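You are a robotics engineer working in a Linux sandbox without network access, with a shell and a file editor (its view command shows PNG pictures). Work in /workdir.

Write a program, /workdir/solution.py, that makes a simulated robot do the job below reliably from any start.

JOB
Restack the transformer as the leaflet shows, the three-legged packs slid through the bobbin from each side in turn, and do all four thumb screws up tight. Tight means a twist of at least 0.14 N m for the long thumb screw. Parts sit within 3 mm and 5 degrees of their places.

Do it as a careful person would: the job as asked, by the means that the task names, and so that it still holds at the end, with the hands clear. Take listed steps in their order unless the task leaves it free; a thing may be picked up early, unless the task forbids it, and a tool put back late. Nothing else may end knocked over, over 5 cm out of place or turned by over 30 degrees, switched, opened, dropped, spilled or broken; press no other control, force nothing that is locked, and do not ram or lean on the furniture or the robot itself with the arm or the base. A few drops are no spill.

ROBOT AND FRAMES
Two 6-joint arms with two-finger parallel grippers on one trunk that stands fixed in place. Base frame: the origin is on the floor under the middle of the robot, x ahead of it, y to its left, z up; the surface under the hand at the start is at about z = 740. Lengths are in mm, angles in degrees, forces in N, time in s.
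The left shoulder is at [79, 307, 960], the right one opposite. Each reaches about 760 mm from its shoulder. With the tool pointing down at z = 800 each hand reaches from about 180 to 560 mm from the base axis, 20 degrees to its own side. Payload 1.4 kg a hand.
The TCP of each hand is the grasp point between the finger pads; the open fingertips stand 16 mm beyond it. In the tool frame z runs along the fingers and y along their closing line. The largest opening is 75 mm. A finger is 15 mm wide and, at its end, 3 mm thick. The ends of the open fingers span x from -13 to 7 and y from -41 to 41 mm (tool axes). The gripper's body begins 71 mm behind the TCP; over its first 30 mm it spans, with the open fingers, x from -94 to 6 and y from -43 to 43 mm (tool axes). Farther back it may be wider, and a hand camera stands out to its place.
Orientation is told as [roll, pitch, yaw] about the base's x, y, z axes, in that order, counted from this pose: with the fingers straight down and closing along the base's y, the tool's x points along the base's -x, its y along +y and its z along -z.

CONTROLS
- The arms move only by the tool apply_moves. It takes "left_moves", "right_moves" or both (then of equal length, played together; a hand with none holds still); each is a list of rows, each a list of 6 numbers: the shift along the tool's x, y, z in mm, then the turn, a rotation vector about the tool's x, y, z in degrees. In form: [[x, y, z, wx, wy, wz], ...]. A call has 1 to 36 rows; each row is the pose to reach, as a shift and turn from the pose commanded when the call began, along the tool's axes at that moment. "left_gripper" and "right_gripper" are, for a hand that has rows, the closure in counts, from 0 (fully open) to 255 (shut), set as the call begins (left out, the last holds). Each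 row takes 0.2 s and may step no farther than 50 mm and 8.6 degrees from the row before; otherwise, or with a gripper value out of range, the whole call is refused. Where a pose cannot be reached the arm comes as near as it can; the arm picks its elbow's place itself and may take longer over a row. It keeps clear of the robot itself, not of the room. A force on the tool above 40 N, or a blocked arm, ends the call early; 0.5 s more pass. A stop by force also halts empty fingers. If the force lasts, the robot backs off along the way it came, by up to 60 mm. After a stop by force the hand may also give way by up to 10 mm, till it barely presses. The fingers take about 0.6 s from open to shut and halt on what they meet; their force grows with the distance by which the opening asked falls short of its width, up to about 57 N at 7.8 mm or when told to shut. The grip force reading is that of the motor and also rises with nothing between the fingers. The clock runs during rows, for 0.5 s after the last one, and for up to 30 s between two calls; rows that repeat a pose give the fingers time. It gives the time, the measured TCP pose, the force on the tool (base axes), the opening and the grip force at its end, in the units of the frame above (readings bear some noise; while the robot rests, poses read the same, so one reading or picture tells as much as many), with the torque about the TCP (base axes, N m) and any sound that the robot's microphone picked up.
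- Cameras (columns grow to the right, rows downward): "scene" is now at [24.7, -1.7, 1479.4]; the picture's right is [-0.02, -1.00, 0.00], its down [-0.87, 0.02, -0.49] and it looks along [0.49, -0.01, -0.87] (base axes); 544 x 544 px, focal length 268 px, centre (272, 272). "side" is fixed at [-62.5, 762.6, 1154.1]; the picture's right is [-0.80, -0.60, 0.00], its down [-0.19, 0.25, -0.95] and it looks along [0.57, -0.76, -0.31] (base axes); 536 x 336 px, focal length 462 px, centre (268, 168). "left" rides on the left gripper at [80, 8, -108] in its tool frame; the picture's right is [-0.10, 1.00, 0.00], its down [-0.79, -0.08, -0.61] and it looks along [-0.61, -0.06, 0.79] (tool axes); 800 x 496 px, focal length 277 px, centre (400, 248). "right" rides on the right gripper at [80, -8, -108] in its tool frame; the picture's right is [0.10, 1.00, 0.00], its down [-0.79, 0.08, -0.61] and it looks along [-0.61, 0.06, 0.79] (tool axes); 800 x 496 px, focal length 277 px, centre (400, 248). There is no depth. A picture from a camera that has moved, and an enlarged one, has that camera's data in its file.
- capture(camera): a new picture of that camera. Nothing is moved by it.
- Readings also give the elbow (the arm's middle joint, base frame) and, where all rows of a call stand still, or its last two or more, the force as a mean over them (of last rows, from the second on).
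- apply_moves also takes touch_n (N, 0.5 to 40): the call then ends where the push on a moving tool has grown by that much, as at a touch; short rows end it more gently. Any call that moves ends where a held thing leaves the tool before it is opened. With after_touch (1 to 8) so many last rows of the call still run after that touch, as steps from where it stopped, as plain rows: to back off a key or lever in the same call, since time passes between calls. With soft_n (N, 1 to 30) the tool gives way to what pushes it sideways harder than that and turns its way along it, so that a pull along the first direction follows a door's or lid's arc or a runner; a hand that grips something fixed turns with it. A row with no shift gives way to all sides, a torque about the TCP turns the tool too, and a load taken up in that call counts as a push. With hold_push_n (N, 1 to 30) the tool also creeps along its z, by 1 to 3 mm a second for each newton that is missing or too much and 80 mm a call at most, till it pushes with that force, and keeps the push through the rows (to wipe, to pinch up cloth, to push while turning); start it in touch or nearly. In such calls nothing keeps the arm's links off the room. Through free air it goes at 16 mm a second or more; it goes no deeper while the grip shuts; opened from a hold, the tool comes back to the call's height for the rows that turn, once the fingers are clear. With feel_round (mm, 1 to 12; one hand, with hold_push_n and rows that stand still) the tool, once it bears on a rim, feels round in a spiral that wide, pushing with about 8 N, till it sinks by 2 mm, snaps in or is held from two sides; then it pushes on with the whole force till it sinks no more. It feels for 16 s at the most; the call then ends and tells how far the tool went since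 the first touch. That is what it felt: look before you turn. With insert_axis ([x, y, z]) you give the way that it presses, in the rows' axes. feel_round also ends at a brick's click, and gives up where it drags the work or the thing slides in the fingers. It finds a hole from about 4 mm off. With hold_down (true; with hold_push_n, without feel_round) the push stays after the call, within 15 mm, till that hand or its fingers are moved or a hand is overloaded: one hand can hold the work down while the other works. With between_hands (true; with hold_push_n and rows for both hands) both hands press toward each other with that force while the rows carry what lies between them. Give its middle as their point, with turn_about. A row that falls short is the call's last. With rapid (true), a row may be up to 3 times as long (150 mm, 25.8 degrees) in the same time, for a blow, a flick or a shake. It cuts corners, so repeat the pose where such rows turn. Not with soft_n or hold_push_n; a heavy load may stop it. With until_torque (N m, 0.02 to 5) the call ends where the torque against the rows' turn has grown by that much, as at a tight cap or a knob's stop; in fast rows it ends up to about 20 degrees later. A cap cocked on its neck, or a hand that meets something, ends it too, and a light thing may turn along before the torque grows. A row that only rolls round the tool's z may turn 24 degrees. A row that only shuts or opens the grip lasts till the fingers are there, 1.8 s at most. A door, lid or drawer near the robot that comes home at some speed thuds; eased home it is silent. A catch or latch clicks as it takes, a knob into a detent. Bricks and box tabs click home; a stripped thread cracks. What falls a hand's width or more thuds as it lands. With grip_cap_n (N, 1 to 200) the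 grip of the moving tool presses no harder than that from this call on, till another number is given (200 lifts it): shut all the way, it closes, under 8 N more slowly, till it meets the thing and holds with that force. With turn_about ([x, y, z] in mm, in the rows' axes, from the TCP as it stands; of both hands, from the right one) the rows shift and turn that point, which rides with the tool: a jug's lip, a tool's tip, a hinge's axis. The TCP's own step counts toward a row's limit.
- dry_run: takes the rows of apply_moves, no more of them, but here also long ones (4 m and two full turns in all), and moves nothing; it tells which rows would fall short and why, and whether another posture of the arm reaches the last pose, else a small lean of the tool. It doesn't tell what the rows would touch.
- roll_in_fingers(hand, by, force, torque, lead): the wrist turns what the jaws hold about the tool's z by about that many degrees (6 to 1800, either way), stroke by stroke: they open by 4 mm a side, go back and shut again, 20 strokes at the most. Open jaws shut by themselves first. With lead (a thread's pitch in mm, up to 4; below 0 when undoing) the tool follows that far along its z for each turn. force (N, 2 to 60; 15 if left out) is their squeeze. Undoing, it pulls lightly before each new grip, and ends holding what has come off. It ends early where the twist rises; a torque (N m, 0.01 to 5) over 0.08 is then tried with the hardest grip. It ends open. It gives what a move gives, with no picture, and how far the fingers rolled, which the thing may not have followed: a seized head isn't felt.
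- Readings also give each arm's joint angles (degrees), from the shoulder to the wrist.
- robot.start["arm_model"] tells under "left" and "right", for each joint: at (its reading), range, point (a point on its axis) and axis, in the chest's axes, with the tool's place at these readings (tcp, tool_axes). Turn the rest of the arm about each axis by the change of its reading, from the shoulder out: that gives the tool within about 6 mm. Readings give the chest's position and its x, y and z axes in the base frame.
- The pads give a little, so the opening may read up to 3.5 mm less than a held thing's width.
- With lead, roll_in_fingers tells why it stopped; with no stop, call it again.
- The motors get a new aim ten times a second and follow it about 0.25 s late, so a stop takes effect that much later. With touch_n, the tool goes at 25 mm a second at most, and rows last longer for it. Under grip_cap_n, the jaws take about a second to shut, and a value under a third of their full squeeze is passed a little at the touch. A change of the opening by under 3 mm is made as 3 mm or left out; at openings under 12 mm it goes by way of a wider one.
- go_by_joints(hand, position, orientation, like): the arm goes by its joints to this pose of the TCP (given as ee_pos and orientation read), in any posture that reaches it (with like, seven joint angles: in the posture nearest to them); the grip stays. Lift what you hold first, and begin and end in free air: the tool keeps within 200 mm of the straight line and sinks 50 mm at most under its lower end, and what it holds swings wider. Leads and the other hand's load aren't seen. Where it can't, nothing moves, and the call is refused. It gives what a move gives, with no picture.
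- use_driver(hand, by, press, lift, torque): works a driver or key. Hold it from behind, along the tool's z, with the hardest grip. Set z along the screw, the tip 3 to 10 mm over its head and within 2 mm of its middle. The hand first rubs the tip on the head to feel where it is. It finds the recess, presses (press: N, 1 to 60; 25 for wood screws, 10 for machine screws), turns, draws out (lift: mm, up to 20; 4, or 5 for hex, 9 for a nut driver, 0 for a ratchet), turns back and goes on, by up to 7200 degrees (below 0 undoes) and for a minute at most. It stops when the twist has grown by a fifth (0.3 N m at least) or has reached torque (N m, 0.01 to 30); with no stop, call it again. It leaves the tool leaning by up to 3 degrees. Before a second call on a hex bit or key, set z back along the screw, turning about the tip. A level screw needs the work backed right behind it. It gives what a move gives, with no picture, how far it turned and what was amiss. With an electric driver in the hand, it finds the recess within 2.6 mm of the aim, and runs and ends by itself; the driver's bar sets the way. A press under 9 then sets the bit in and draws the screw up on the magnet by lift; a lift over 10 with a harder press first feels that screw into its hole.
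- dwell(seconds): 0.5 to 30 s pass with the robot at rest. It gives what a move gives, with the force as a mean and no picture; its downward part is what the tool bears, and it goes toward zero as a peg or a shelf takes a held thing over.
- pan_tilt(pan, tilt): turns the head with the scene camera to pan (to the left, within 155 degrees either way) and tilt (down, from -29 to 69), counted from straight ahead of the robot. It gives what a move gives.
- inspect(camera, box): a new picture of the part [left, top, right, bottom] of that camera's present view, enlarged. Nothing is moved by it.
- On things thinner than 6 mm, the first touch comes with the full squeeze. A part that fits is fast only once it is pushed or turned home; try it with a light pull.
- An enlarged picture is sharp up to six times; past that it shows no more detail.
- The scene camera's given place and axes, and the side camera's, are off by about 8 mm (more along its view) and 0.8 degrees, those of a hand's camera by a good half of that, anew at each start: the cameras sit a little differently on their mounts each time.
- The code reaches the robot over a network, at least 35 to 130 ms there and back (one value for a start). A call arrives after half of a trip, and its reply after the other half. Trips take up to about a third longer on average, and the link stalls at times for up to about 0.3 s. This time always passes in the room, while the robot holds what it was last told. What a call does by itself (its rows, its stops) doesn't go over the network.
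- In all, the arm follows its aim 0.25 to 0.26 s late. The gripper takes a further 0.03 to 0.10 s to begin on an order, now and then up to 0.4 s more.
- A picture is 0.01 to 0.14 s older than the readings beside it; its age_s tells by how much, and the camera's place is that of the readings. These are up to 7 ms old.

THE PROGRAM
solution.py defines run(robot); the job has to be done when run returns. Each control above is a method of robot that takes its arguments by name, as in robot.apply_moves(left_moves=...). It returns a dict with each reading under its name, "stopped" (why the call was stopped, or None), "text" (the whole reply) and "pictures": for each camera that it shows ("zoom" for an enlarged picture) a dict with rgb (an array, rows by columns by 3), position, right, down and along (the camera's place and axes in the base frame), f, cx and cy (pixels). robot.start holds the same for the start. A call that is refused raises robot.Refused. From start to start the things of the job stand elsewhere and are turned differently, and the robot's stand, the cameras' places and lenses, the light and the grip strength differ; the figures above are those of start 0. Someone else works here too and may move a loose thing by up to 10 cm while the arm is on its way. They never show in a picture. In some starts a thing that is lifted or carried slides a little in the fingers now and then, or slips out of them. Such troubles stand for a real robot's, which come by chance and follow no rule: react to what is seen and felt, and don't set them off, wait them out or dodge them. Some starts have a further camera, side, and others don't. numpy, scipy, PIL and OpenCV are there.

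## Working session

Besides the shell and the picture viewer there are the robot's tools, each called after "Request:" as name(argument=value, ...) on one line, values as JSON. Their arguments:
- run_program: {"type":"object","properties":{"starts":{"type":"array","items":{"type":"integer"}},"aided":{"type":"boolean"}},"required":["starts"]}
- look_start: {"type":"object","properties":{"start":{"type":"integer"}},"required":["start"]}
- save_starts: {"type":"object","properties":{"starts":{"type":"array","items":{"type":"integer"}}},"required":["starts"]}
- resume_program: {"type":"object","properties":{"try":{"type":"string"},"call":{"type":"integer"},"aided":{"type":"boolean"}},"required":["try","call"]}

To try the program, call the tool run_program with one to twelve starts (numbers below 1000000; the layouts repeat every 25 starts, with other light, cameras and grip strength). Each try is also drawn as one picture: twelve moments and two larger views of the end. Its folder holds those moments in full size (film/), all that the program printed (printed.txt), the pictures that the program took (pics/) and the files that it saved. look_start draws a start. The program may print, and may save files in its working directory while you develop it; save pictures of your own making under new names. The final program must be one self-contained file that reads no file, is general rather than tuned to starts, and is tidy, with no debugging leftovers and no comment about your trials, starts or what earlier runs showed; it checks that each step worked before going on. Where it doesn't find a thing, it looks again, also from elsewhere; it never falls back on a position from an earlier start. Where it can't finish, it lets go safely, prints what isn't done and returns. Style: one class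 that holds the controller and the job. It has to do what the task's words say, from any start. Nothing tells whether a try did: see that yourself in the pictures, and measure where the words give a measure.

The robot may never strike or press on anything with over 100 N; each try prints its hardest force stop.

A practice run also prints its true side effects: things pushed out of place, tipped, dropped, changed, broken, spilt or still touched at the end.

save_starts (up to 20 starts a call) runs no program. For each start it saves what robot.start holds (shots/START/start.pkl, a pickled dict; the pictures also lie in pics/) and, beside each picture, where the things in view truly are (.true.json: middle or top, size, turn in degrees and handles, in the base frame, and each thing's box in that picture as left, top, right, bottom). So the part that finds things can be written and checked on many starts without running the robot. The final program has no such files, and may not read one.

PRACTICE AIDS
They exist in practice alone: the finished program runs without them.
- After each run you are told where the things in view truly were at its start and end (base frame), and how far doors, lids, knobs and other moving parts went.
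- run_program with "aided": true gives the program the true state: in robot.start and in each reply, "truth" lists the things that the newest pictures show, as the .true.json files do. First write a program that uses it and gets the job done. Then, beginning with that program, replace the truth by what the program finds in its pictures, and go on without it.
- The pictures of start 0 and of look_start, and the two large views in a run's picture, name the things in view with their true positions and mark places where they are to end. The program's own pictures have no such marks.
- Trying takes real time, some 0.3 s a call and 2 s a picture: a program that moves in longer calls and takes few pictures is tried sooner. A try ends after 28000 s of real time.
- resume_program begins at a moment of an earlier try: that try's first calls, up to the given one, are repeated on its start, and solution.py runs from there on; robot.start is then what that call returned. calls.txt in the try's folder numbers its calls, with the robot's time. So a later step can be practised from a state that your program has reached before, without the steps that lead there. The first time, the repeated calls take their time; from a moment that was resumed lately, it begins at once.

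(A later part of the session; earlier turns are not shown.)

View /workdir/tmp/a.png

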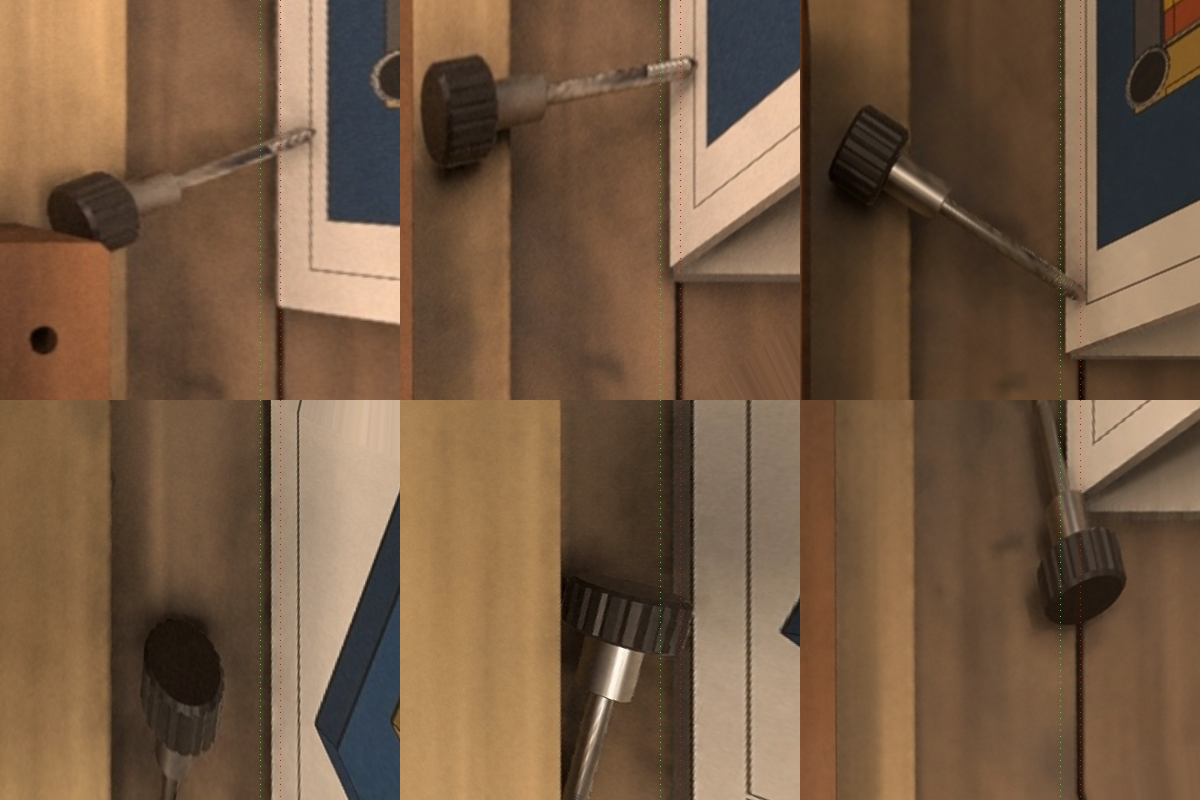

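```bash
cd /workdir && ls && wc -l src/*.py && cat build.sh && cat exp/full.py
```

```text
__pycache__
build.sh
dev.py
exp
lg.sh
lr.sh
mont.py
off.py
pics
runs
shots
solution.py
src
start0
sub.py
t1.py
t10.py
t11.py
t12.py
t13.py
t14.py
t15.py
t16.py
t17.py
t18.py
t19.py
t2.py
t20.py
t21.py
t22.py
t23.py
t24.py
t25.py
t26.py
t27.py
t28.py
t29.py
t3.py
t30.py
t31.py
t32.py
t33.py
t34.py
t35.py
t36.py
t37.py
t38.py
t39.py
t4.py
t40.py
t41.py
t42.py
t43.py
t44.py
t45.py
t46.py
t47.py
t48.py
t49.py
t5.py
t50.py
t51.py
t52.py
t53.py
t54.py
t55.py
t6.py
t60.py
t61.py
t62.py
t63.py
t64.py
t65.py
t66.py
t67.py
t68.py
t69.py
t7.py
t70.py
t71.py
t72.py
t73.py
t74.py
t75.py
t76.py
t77.py
t78.py
t79.py
t8.py
t80.py
t81.py
t82.py
t83.py
t84.py
t85.py
t86.py
t9.py
tl.py
tmp
tr.py
tr.sh
   112 src/devtail.py
   560 src/job.py
   555 src/job2.py
   422 src/job3.py
   150 src/kin.py
   361 src/parts.py
   410 src/vis.py
  2570 total
#!/bin/bash
# usage: build.sh main_file [state.pkl]
cd /workdir
cat src/kin.py src/vis.py src/parts.py src/job.py $(ls src/job2.py src/job3.py 2>/dev/null) src/devtail.py $1 > solution.py
if [ -n "$2" ]; then echo "RESUME = '$(realpath $2)'" >> solution.py; else echo "RESUME = None" >> solution.py; fi
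python3 -m py_compile solution.py && python3 -m pyflakes solution.py 2>/dev/null
true
def main(job):
    job.do_job()
    log('END', job.progress())
BUDGET, TROUBLES = 5700, 8
```

```bash
cd /workdir && cat src/parts.py
```

```text
# ---------------------------------------------------------------- the parts (mm; the work's origin is the top middle of the brass frame)
TABLE_Z, BOARD_Z, PLATE_Z, TABLE_EDGE_X, FAR_X, LEAFLET_LEAN = -34.0, -22.0, -10.0, -205.0, 260.0, 0.48
BOARD, PLATE, RACK = (-165, 144.5, -390, 390), (-49.8, 49.8, -69.8, 69.8), (95.3, 121.3, -304.3, -135.6)
HOLE_X, HOLE_Y, LAYER, STACK_Z, RAIL_HEIGHT = 27.5, 22.0, 8.0, 32.0, 7.0
HEAD_WIDTH, HEAD_HEIGHT, OPEN_ON_HEAD, THREAD = 18, 12, 32, 0.7
SEATED_Z, DROPPED_Z, RELEASE_Z, DEEPER = 54.2, 58.8, 76.0, 16
AIMED_TWIST = 0.2  # N m beyond the joints' friction; 0.14 is asked for
LEVEL, HALF_TURNS = np.eye(3), [pose(turn(axis, angle)) for axis, angle in (("z", 0), ("z", 180), ("x", 180), ("y", 180))]


def foot_shape():
    edges = [prism(rect(-32.95, 32.95, -27.42, 27.42), PLATE_Z, 0), prism(rect(-22.1, 22.1, -16.8, 16.8)[::-1], PLATE_Z, 0, upright=0),
             prism(rect(-49.6, 49.6, -69.6, 69.6), -19.4, -10.8, -1, -0.3, 0, 3)]
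    edges += [ring(sx * HOLE_X, sy * HOLE_Y, 0, 2.25) for sx in (1, -1) for sy in (1, -1)]
    walls = [rect(-33, -22.1, -27.45, 27.45), rect(22.1, 33, -27.45, 27.45), rect(-33, 33, 16.8, 27.45), rect(-33, 33, -27.45, -16.8)]
    plate = solid([(x, y, z) for grow, z in ((-2, PLATE_Z), (0, PLATE_Z - 2), (0, BOARD_Z + 3)) for x, y in rect(-49.6 - grow, 49.6 + grow, -69.6 - grow, 69.6 + grow)])
    return shape(edges, [block(w, PLATE_Z, 0) for w in walls] + [plate])


def stack_shape():
    """The foot with the squared stack on it."""
    outline = rect(-32.92, 32.92, -27.42, 27.42)
    return shape([FOOT["edges"], prism(outline, 0, STACK_Z - 0.15, 1, 0, 0.7)], [block(outline, PLATE_Z, STACK_Z), FOOT["solids"][-1]])


def board_shape():
    edges = [prism(rect(*BOARD), TABLE_Z, BOARD_Z, 1, 0.2, 0, 5), prism(rect(*RACK), BOARD_Z, 18.5, 1, 0.6, 1, 3)]
    return shape(edges, [block(rect(*BOARD), TABLE_Z, BOARD_Z), block(rect(*RACK), BOARD_Z, 18.5)])


def plain_shape(body):
    """A model that only takes up room."""
    return shape([np.zeros((0, 13))], [body])


def part(name, count, edges, solids, painted, rounds=(), **traits):
    """A loose part. Its grips are (site, closing axis, width, depths of the fingertips under the site, cost)."""
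    defaults = {"rests": [LEVEL], "twins": HALF_TURNS, "period": 180, "weight_at": (0, 0, 0), "long_axis": None, "force": 200, "rails": None,
                "pivot": 8.0, "release": 8, "last_grips": []}
    return shape(edges, solids, rounds, name=name, count=count, painted=np.array([s[0] for s in painted]), **{**defaults, **traits})


def rails_shape(*outlines):
    """The wooden strips on which a pack is laid out, in the pack's frame."""
    return shape([prism(r, -11, -4, 1, 0.3, 0.5, 2.5) for r in outlines], [block(r, -11, -4.4) for r in outlines])


def e_shape():
    W, H, a, b, back, t = 32.92, 21.92, 22.15, 10.85, 11.13, 3.83
    outline = [(-W, -H), (-a, -H), (-a, back), (-b, back), (-b, 1.1 - H), (1.1 - b, -H), (b - 1.1, -H), (b, 1.1 - H), (b, back),
               (a, back), (a, -H), (W, -H), (W, H), (-W, H)]
    solids = [block(r, -t, t) for r in (rect(-W, W, back, H), rect(-W, -a, -H, H), rect(a, W, -H, H), rect(-b, b, -H, H))]
    return part("three-legged pack", 4, [prism(outline, -t, t), ring(HOLE_X, 16.5, t, 2.75), ring(-HOLE_X, 16.5, t, 2.75)], solids, solids,
                marks=[(x, y, 0) for x in (-27, 27) for y in (-20, 16)], colour="steel", size=50, twins=HALF_TURNS[::3], period=360, grips=[((0, 2, 0), (1, 0, 0), 66, (1.7,), 0)],
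                rails=rails_shape(rect(-24, 24, 12.7, 18.7), rect(-24, 24, -13.8, -7.8)), pivot=3.0)


def i_shape():
    outline, t = rect(-32.9, 32.9, -5.23, 5.23), 3.83
    solids = [block(outline, -t, t)]
    return part("straight pack", 4, [prism(outline, -t, t), ring(HOLE_X, 0, t, 2.74), ring(-HOLE_X, 0, t, 2.74)], solids, solids,
                marks=[(x, 0, 0) for x in (-27, 27)], colour="steel", size=30, rests=[LEVEL, turn("x", 90), turn("x", -90)], long_axis=0, grips=[((0, 0, 0), (1, 0, 0), 66, (1.7,), 0)],
                rails=rails_shape(rect(-16, 16, -4, 4)), pivot=0.6)


def bobbin_shape():
    W, H, L, t, a, b, w, h = 21.5, 26.95, 16.05, 1.2, 11.87, 17.28, 21.0, 26.5
    tape = prism([(w - 4, -h), (w, 4 - h), (w, h - 4), (w - 4, h), (4 - w, h), (-w, h - 4), (-w, 4 - h), (4 - w, -h)], -5.1, 5.1, 1, 1, 0)
    tape[:, 9:12] = tape[:, 6:9]
    edges = [prism(rect(-W, W, -H, H), L - t, L, 0.7, 0.7, 0), prism(rect(-W, W, -H, H), -L, t - L, 0.7, 0.7, 0),
             prism(rect(-a, a, -b, b)[::-1], -L, L, 1, 1, 0), tape]
    solids = [block(r, z0, z1) for z0, z1, X, Y in ((L - t, L, W, H), (-L, t - L, W, H), (-L, L, w - 2, h - 2))
              for r in (rect(-X, -a, -Y, Y), rect(a, X, -Y, Y), rect(-X, X, b, Y), rect(-X, X, -Y, -b))]
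    upright = pose(turn("x", 90))
    grips = [((0, 0, 0), (0, 1, 0), 32, (-8,), 0), ((0, 0, 0), (1, 0, 0), 43, (-8,), 0.3), ((0, 0, 0), (0, 0, 1), 54, (-4,), 1)]
    return part("bobbin", 1, [moved_edges(upright, np.vstack(edges))], moved_solids(upright, solids), [block(rect(-w, w, -L, L), -h, h)],
                marks=[(x, y, z) for x in (-18, 18) for y in (-13, 13) for z in (-20, 20)], colour="coil", size=45, rests=[LEVEL, turn("x", 90), turn("y", 90)], grips=grips, force=20, pivot=3.0)


def bracket_shape():
    plate, fin = rect(-33, 33, -5, 10), rect(-21, 21, 8, 10)
    edges = [prism(plate, 0, 2, 1, 0.7, 0), prism(fin, 2, 14, 1, 0, 1), ring(HOLE_X, 0, 2, 2.75), ring(-HOLE_X, 0, 2, 2.75),
             ring(HOLE_X, 0, 0, 2.75, -1), ring(-HOLE_X, 0, 0, 2.75, -1)]
    solids = [block(plate, 0, 2), block(fin, 0, 14)]
    grips = [((x, 9, 8), (0, 1, 0), 2, (3, 1), abs(x) / 30) for x in (0, 10, -10)] + [((0, 2.5, 1), (1, 0, 0), 66, (3.5, 1), 1)]
    grips += [((x, -2, 1), (0, 0, 1), 2, (3,), 1 + abs(x) / 30) for x in (0, 14, -14)]
    return part("bracket", 2, edges, solids, solids, marks=[(x, 0, 0) for x in (-27, 27)], colour="brass", size=30, rests=[LEVEL, turn("x", -90), turn("x", 135)],
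                twins=HALF_TURNS[:1], period=360, weight_at=(0, 4.5, 3.3), long_axis=0, grips=grips, swell=0.08)


def screw_shape():
    head, collar, shank = block(circle(0, 0, 8.4), -5.8, 5.8), block(circle(0, 0, 3.9, 8), -20, -6), block(circle(0, 0, 1.9, 6), -57, -20)
    edges = [rim(6 * s, 8.3, (90 * s, 45 * s), -1, 28) for s in (1, -1)] + [rim(5.35 * s, 8.9, (45 * s, 0), -1, 28) for s in (1, -1)]
    edges += [rim(6, 8.3, (90, 90), 0.3, 16), rim(-19.9, 4, (-90, 0), 0.6, 10), line((0, 0, -60), (0, 0, -20), (0, 0, 0), (0, 0, 0))]
    grips = [((0, 0, 0), None, 18, (5.5, 3.5), 0), ((0, 0, -14.5), None, 8, (3, 1.5), 2.5), ((0, 0, -29), None, 4, (2,), 4), ((0, 0, -45), None, 4, (2,), 5)]
    return part("thumb screw", 4, edges, [head, collar, shank], [head],
                [((0, 0, -5.3), 8.9, 8.9, 10.6, 1.0), ((0, 0, -20), 4.05, 4.05, 14, 1.0), ((0, 0, -57), 1.95, 1.95, 37, 0.8), ((0, 0, -60), 0.45, 1.85, 2.8, 1.0)],
                marks=[(0, 0, -60), (0, 0, -42)], colour="steel", size=18, rests=[turn("y", 90)], twins=HALF_TURNS[:1], period=360, weight_at=(0, 0, -12), long_axis=2, grips=grips, swell=0.15, release=14,
                last_grips=[((0, 0, -52), None, 4, (2, 1.2), 5), ((0, 0, -37), None, 4, (1.2,), 5.5), ((0, 0, -26), None, 4, (1.2,), 5)])


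@lru_cache(maxsize=None)
def hand_shape(opening):
    """Fingers, gripper body, wrist and hand camera, in the tool's frame."""
    sections = ((16, -4.5, 0, 3), (-12, -31, 0.6, 7.8), (-36, -58, 2, 18), (-47, -94, 2.5, 23), (-62, -94, 3, 24))
    solids, edges = [], []
    for s in (1, -1):
        corners = [[(x, s * (opening / 2 + y), z) for x in (x0, 6.5) for y in (inner, outer)] for z, x0, inner, outer in sections]
        solids += [solid(a + b, 0) for a, b in zip(corners, corners[1:])]
        edges += [line(a, b, (0, 0, 0), (0, 0, 0), gap=4) for a, b in zip(corners[0], corners[1])]
    camera = [np.array([80, y, -108]) + a * np.array([-0.61, 0, 0.79]) + d * np.array([-0.79, 0, -0.61])
              for y in (-26, 26) for a in (5, -26) for d in (-24, 24)]
    solids += [block(rect(-97, 8, -45, 45), -104, -62, 0), block(rect(-82, -6, -38, 38), -200, -100, 0), solid(camera, 0),
               block(rect(-10, 75, -24, 24), -160, -128, 0)]
    return shape(edges, solids)


@lru_cache(maxsize=None)
def hand_bulk(opening):
    return bulk([(hand_shape(opening), ORIGIN)])


def finger_outline(opening):
    """The outline of the fingers as their own camera sees it."""
    runs = (([(6, 3.04, 14), (6, 7.6, -11.95), (6, 23.58, -50.6)], 1.0, 1.5), ([(6, 0.8, 15.5), (6, 2.2, 15.5)], 2.0, 0.45),
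            ([(-5.75, 0, 15), (-23.24, 0.34, -5), (-42.14, 1.76, -25)], 1.0, 2.2))
    edges = []
    for s in (1, -1):
        for points, weight, step in runs:
            points = [(x, s * (opening / 2 + y), z) for x, y, z in points]
            edges += [line(a, b, (1, 0, 0), (1, 0, 0), weight, step) for a, b in zip(points, points[1:])]
    return shape(edges, [])


def joined(items, view, frame):
    """One model, with its origin at the frame, of all that the view should show of several models at their poses."""
    edges = [moved_edges(inv(frame) @ T, seen_edges(model, T, view)) for model, T in items]
    return {"edges": np.vstack(edges), "rounds": [], "solids": [s for model, T in items for s in moved_solids(inv(frame) @ T, model["solids"])]}


ORIGIN = np.eye(4)
PAD, FINGERTIP = np.array([0, 0, 12.5]), np.array([(6.2, 0, 15.7), (-4.2, 0, 15.7)])
FINGER_MARKS = np.array([(0, y, 14) for y in (-25, 25)] + [(0, 0, -30)], float)
SEARCH_SPOTS = [(150, -220), (165, -60), (40, 0), (160, 120), (-150, -280), (-150, -80), (-150, 120), (-150, 300), (140, 300), (0, -380), (0, 380),
                (0, -200), (0, 200)]
SURE, LIKELY = 0.68, 0.45
FOOT, FIXTURE = foot_shape(), board_shape()
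STACK = stack_shape()
RACK_SHAPE = shape([prism(rect(*RACK), BOARD_Z, 18.5, gap=8)], FIXTURE["solids"][1:])
TABLE = plain_shape(block(rect(-260, 600, -1000, 1000), TABLE_Z - 60, TABLE_Z))
LEAFLET = plain_shape(solid([(dx + LEAFLET_LEAN * h, y, h) for dx in (0, 150) for y in (-216, 216) for h in (0, 290)]))
TRUNK = plain_shape(block(rect(0, 177, -420, 420), TABLE_HEIGHT, 860))
MAST, LINK = plain_shape(block(circle(0, 0, 90, 8), 0, 1600)), plain_shape(block(circle(0, 0, 42, 8), -38, 38))
FLUTES = shape([line((*8.9 * n[:2], -4.5), (*8.9 * n[:2], 4.5), n, n, gap=1.5) for n in np.c_[circle(0, 0, 1, 16), np.zeros(16)]], [])
BOBBIN, E_PACK, I_PACK, BRACKET, SCREW = KINDS = bobbin_shape(), e_shape(), i_shape(), bracket_shape(), screw_shape()


def floor_height(points, board, inset=0.0):
    """The height of the table, the board (which lies at that pose) or the foot's plate under the points."""
    height = np.full(np.shape(points)[:-1], TABLE_Z)
    for (x0, x1, y0, y1), z, P in ((BOARD, BOARD_Z, move(inv(board), points)), (PLATE, PLATE_Z, points)):
        height[(P[..., 0] > x0 + inset) & (P[..., 0] < x1 - inset) & (P[..., 1] > y0 + inset) & (P[..., 1] < y1 - inset)] = z
    return height


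def laid_down(kind, R, place, board):
    """The pose in which the part, turned by R, comes to rest with its origin over the place."""
    tilts = np.array([R])
    if kind["long_axis"] is not None:
        across = unit(np.cross([0, 0, 1], R[:, kind["long_axis"]]))
        tilts = Rot.from_rotvec(np.arange(-30, 31, 2.0)[:, None] * across, degrees=True).as_matrix() @ R
    points = kind["points"] @ tilts.transpose(0, 2, 1) + [place[0], place[1], 0]
    z = (floor_height(points, board) - points[..., 2]).max(1)
    best = np.argmin(z + tilts[:, 2] @ kind["weight_at"])
    return pose(tilts[best], (place[0], place[1], z[best]))


def rested_screw(T, eye, board, leaflet):
    """The pose on the same lines of sight in which a screw's head lies on its floor; its shank rests too, or is held level by the head."""
    def at_height(point, z):
        return point + (point - eye) * (z - point[2]) / (point - eye)[2]

    def sloped(slope):
        heading = bearing(head - at_height(move(T, (0, 0, -60)), head[2] + 60 * slope))
        return pose(turn("z", heading) @ turn("y", 90 + np.degrees(np.arcsin(slope))), head)

    def is_clear(slope):
        shank = move(sloped(slope), np.outer(along, (0, 0, -1)))
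        x, y, _ = move(inv(leaflet), shank).T
        floors = np.maximum(floor_height(shank, board, 1.0), TABLE_Z + (np.abs(y) < 216) * (x - 1) / LEAFLET_LEAN)
        return (shank[:, 2] > floors + np.interp(along, (19, 21, 57, 60), (4, 2, 2, 0.5))).all()

    heads = [at_height(T[:3, 3], level + HEAD_WIDTH / 2) for level in (TABLE_Z, BOARD_Z, PLATE_Z)]
    heads = [p for p in heads if abs(floor_height(p, board) + HEAD_WIDTH / 2 - p[2]) < 1 and np.linalg.norm(p - T[:3, 3]) < 20]
    if not heads:
        return T
    head, along, seen = min(heads, key=lambda p: abs(p[2] - T[2, 3])), np.arange(12.0, 61, 2), np.clip(-T[2, 2], -0.7, 0.7)
    lowest = next(filter(is_clear, np.arange(-0.4, 0.7, 0.01)), seen)
    return sloped(lowest if seen < lowest + 0.07 else min(seen, max(lowest, 0) + 0.05))


def twins_of(kind):
    """The turns after which a part looks and serves the same."""
    return [pose(turn("z", yaw)) for yaw in range(0, 360, 15)] if kind is SCREW else kind["twins"]


def flute_bonus(T, view):
    """What the flutes on the head of a screw at T add to its score, in a view that is near enough to show them."""
    E, per_mm = seen_edges(FLUTES, T, view), view["f"] / project(view, T[:3, 3])[1]
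    if per_mm < 2 or not len(E):
        return 0.0
    _, uv, normal, _ = edge_geometry(view, T, E)
    return 0.3 * (edge_offsets(view, uv, normal, 0.7 * per_mm)[1] - 0.35).sum() / (len(E) + 4)


def fit_part(kind, guesses, view, radius, spread):
    """The best fit of a part near the guesses, with a score that also counts its colour, and a screw's flutes."""
    def scored(fit):
        inside, border = np.ravel(colour_shares(kind, fit["T"], view, scale_for(view, fit["T"][:3, 3], 0.6)[0], 0))
        score = (fit["match"] + 0.3 * (inside - 0.6 * border)) * fit["count"] / (fit["count"] + 10)
        return dict(fit, score=score * min(1.0, 0.3 + 1.8 * inside) + (flute_bonus(fit["T"], view) if kind is SCREW else 0))

    fits = [scored(refine(kind, T, [view], spread)) for T in search(kind, guesses, view, radius, True, keep=6 if kind is SCREW else 3)]
    best = max(fits, key=lambda fit: fit["score"], default={"score": 0.0, "match": 0.0, "count": 0})
    return scored(polish(kind, best, [view], spread, best["T"])) if best["score"] > 0.3 else best


def find_leaflet(view):
    """The pose of the middle of the standing leaflet's lower edge, which is the longest straight step from wood to white paper."""
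    x, y = np.meshgrid(np.arange(145.0, FAR_X + 10), np.arange(-520.0, 521, 4), indexing="ij")
    blue, best = np.log(view["rgb"][:, :, 2].astype(np.float32) + 8), (0.4, pose(None, (FAR_X, 0, TABLE_Z)))
    for yaw in np.arange(-16, 16.1, 0.5):
        frame = pose(turn("z", yaw), (0, 0, TABLE_Z))
        uv = project(view, move(frame, np.dstack([x, y, 0 * x])))[0]
        paper, seen = sample(blue, uv), ((uv > 0) & (uv < blue.shape[::-1])).all(2)[12:]
        step = np.min([paper[10:-2], paper[11:-1]], 0) - np.max([paper[k:k - 12] for k in range(8)], 0)
        score = cv2.blur(np.where(seen, np.clip(step / 0.5 - 0.3, 0, 1) + 0.15 * (paper[10:-2] - np.median(paper[:25])), 0.3), (105, 1))
        i, j = np.unravel_index(score.argmax(), score.shape)
        best = max(best, (score[i, j], frame @ pose(None, (x[i + 8, j], y[i, j], 0))), key=lambda item: item[0])
    return best[1]


def in_leaflet(kind, fit, leaflet):
    """Whether a fit lies in the leaflet, whose edge and drawings look like parts; a screw's tip may lean on it."""
    points = kind["painted"][0] if kind is SCREW else kind["points"]
    return gap(move(fit["T"], points), bulk([(LEAFLET, leaflet)]), 1) < (-1.5 if fit["score"] < 0.6 else -4)


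def fit_lying(kind, uv, view, known, board, leaflet):
    """The best fit of a part that shows at a pixel, however it lies: by the board's rim, on it or beside it; a pack on its side is unlikely."""
    near, best = [on_level(view, uv, level + 8) for level in (BOARD_Z, TABLE_Z)], {"score": 0.0}
    part = crop(view, near[0], 100, known)
    for rest in kind["rests"]:
        rise = RAIL_HEIGHT if kind["rails"] and rest is LEVEL else 0.0
        heights = [laid_down(kind, rest, place, board)[2, 3] + rise for place in near]
        for height in heights[:1 + (np.ptp(heights) > 4)] if best["score"] < SURE else ():
            guesses = [lifted(laid_down(kind, turn("z", yaw) @ rest, on_level(view, uv, height), board), rise) for yaw in np.arange(0, kind["period"], 7.5)]
            fit = fit_part(kind, guesses, part, 0.4 * kind["size"] + 5, (8, 8, 3, 6, 6, 8))
            if fit["count"] > 35 and not in_leaflet(kind, fit, leaflet):
                best = max(best, dict(fit, score=fit["score"] - 0.15 * bool(kind["rails"] and not rise)), key=lambda item: item["score"])
    return best


def find_parts(kind, view, known, count, board, leaflet):
    """Fits of parts of a kind that the known solids don't explain, the best first; count tells how many are missing."""
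    middle = on_level(view, np.array(view["rgb"].shape[1::-1]) / 2, BOARD_Z)
    known = [s for s in known if s is not FOOT["solids"][-1]]
    seeds = blobs(view, kind["colour"], kind["size"], middle, known + moved_solids(leaflet @ pose(None, (4, 0, 0)), LEAFLET["solids"]))
    x, y, _ = move(inv(board), on_level(view, seeds, BOARD_Z)).T
    fits = []
    for uv in seeds[(x > TABLE_EDGE_X) & (x < FAR_X) & (np.abs(y) < 510) & (ray_of(view, seeds)[:, 2] < -0.2)][:2 * count + 7]:
        fits.append(fit_lying(kind, uv, view, known, board, leaflet))
        if sum(fit["score"] > SURE for fit in fits) > count:
            break
    found = []
    for fit in sorted(fits, key=lambda item: -item["score"]):
        if fit["score"] > LIKELY + 0.04 and TABLE_EDGE_X < (inv(board) @ fit["T"])[0, 3] < FAR_X:
            if all(np.linalg.norm(fit["T"][:3, 3] - other["T"][:3, 3]) > 0.6 * kind["size"] for other in found):
                found.append(fit)
    return found


def way_out(T):
    """The steepest way up in the plane of the fingers, for tool poses."""
    y = T[..., :3, 1]
    up = [0, 0, 1] - y * y[..., 2:]
    return up / np.linalg.norm(up, axis=-1, keepdims=True)


def top_grip(site, yaw, pitch):
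    """The tool's pose with the pads beside a site and the fingertips just under it."""
    R = tool(yaw, pitch)[:3, :3]
    return pose(R, site + [0, 0, -3 - ((FINGERTIP - PAD) @ R.T)[:, 2].min()] - R @ PAD)


def pivoted(grip, most):
    """The grip as it would be if the part had swung between the pads, by up to so many degrees."""
    return [pose(None, PAD) @ pose(turn("y", angle)) @ pose(None, -PAD) @ grip for angle in range(-most, most + 1, 6)]


def face_grips(T):
    """Ways to take a screw by the two faces of its head, the fingers beside its collar: the tool's poses and their costs."""
    collar = move(T, [(x, y, z) for x, y in circle(0, 0, 3.8) for z in (-10, -13, -16)])
    for skew in (0, 9, -9, 18, -18):
        closing = turn("z", skew) @ unit(T[:3, 2] * [1, 1, 0.5])
        down = unit(closing * closing[2] - [0, 0, 1])
        for y in (closing, -closing):
            for pitch in range(-60, 10, 3):
                R = np.array([np.cross(y, down), y, down]).T @ turn("y", pitch)
                for k, site in enumerate(((11.2, 0, 11), (11.2, 0, 15), (9.6, 0, 19.2), (1, 0, 20.6))):
                    P = pose(R, T[:3, 3] - R @ site)
                    if gap(move(inv(P), collar), hand_bulk(20), 1) > -0.8:
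                        yield P, 4 + abs(skew) / 7 + 0.4 * k


def closing_lines(T, axis, cornered):
    """The directions in which the fingers may close on a grip, with their costs; a screw turns into line if it is taken askew."""
    if axis is not None:
        return [(T[:3, :3] @ axis, 0.0)]
    across = unit(np.cross([0, 0, 1], T[:3, 2]))
    return [(turn("z", skew) @ turn(T[:3, 2], roll) @ across, abs(roll) / 20 + abs(skew) / 8)
            for roll in (0, 14, -14, 28, -28) for skew in (0, 15, -15, 30, -30)[:5 if cornered else 1]]


def grip_options(kind, T, cornered):
    """Ways to take the part that lies at T, more of them if it is cornered: the tool's poses, and for each the part's width and a cost."""
    options = [(P, HEAD_HEIGHT, price) for P, price in face_grips(T)] if cornered and kind is SCREW else []
    for site, axis, width, depths, price in kind["grips"] + kind["last_grips"] * cornered:
        for closing, extra in closing_lines(T, axis, cornered):
            for y in (closing, -closing) if abs(closing[2]) < 0.6 else ():
                down = unit(y * y[2] - [0, 0, 1])
                for pitch in range(-50, 31, 8):
                    R = np.array([np.cross(y, down), y, down]).T @ turn("y", pitch)
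                    lowest = ((FINGERTIP - PAD) @ R.T @ down).max()
                    options += [(pose(R, move(T, site) - R @ PAD + (depth - lowest) * down), width, price + extra + 0.7 * k + ((pitch + 10) / 45) ** 2)
                                for k, depth in enumerate(depths)]
    poses, widths, costs = ([option[k] for option in options] for k in range(3))
    return np.array(poses).reshape(-1, 4, 4), np.array(widths), np.array(costs)


def step_of(kind, goal, entry, outward=(0, 0, 0)):
    """A part's move: to the entry beside its place, then straight to the goal; the camera is best on the outward side."""
    poses = np.array([goal @ twin for twin in twins_of(kind)])
    return {"kind": kind, "poses": poses, "costs": np.zeros(len(poses)), "entry": np.array(entry, float), "outward": np.array(outward, float),
            "watched": kind is SCREW, "deep": kind is SCREW and goal[0, 3] > 0}


def leaflet_steps():
    """The bobbin; four layers, each a straight pack and a three-legged one from the other side; the two brackets; the four screws."""
    steps = [step_of(BOBBIN, pose(None, (0, 0, 17)), (0, 0, 12.5))]
    for layer, side in enumerate((1, -1, 1, -1)):
        z, turned = LAYER * (layer + 0.5), turn("z", 90 + 90 * side)
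        steps += [step_of(I_PACK, pose(None, (0, HOLE_Y * side, z)), (0, 5 * side, 5), (0, side, 0)),
                  step_of(E_PACK, pose(turned, (0, -5.5 * side, z)), (0, -35.3 * side, 1.2), (0, -side, 0))]
    for side in (1, -1):
        steps.append(step_of(BRACKET, pose(turn("z", 90 - 90 * side), (0, (HOLE_Y - 0.3) * side, STACK_Z)), (0, 4 * side, 5), (0, side, 0)))
    for x, y in ((1, -1), (1, 1), (-1, 1), (-1, -1)):
        steps.append(step_of(SCREW, pose(None, (x * HOLE_X, y * HOLE_Y, RELEASE_Z)), (0, 0, 21)))
    return steps
```

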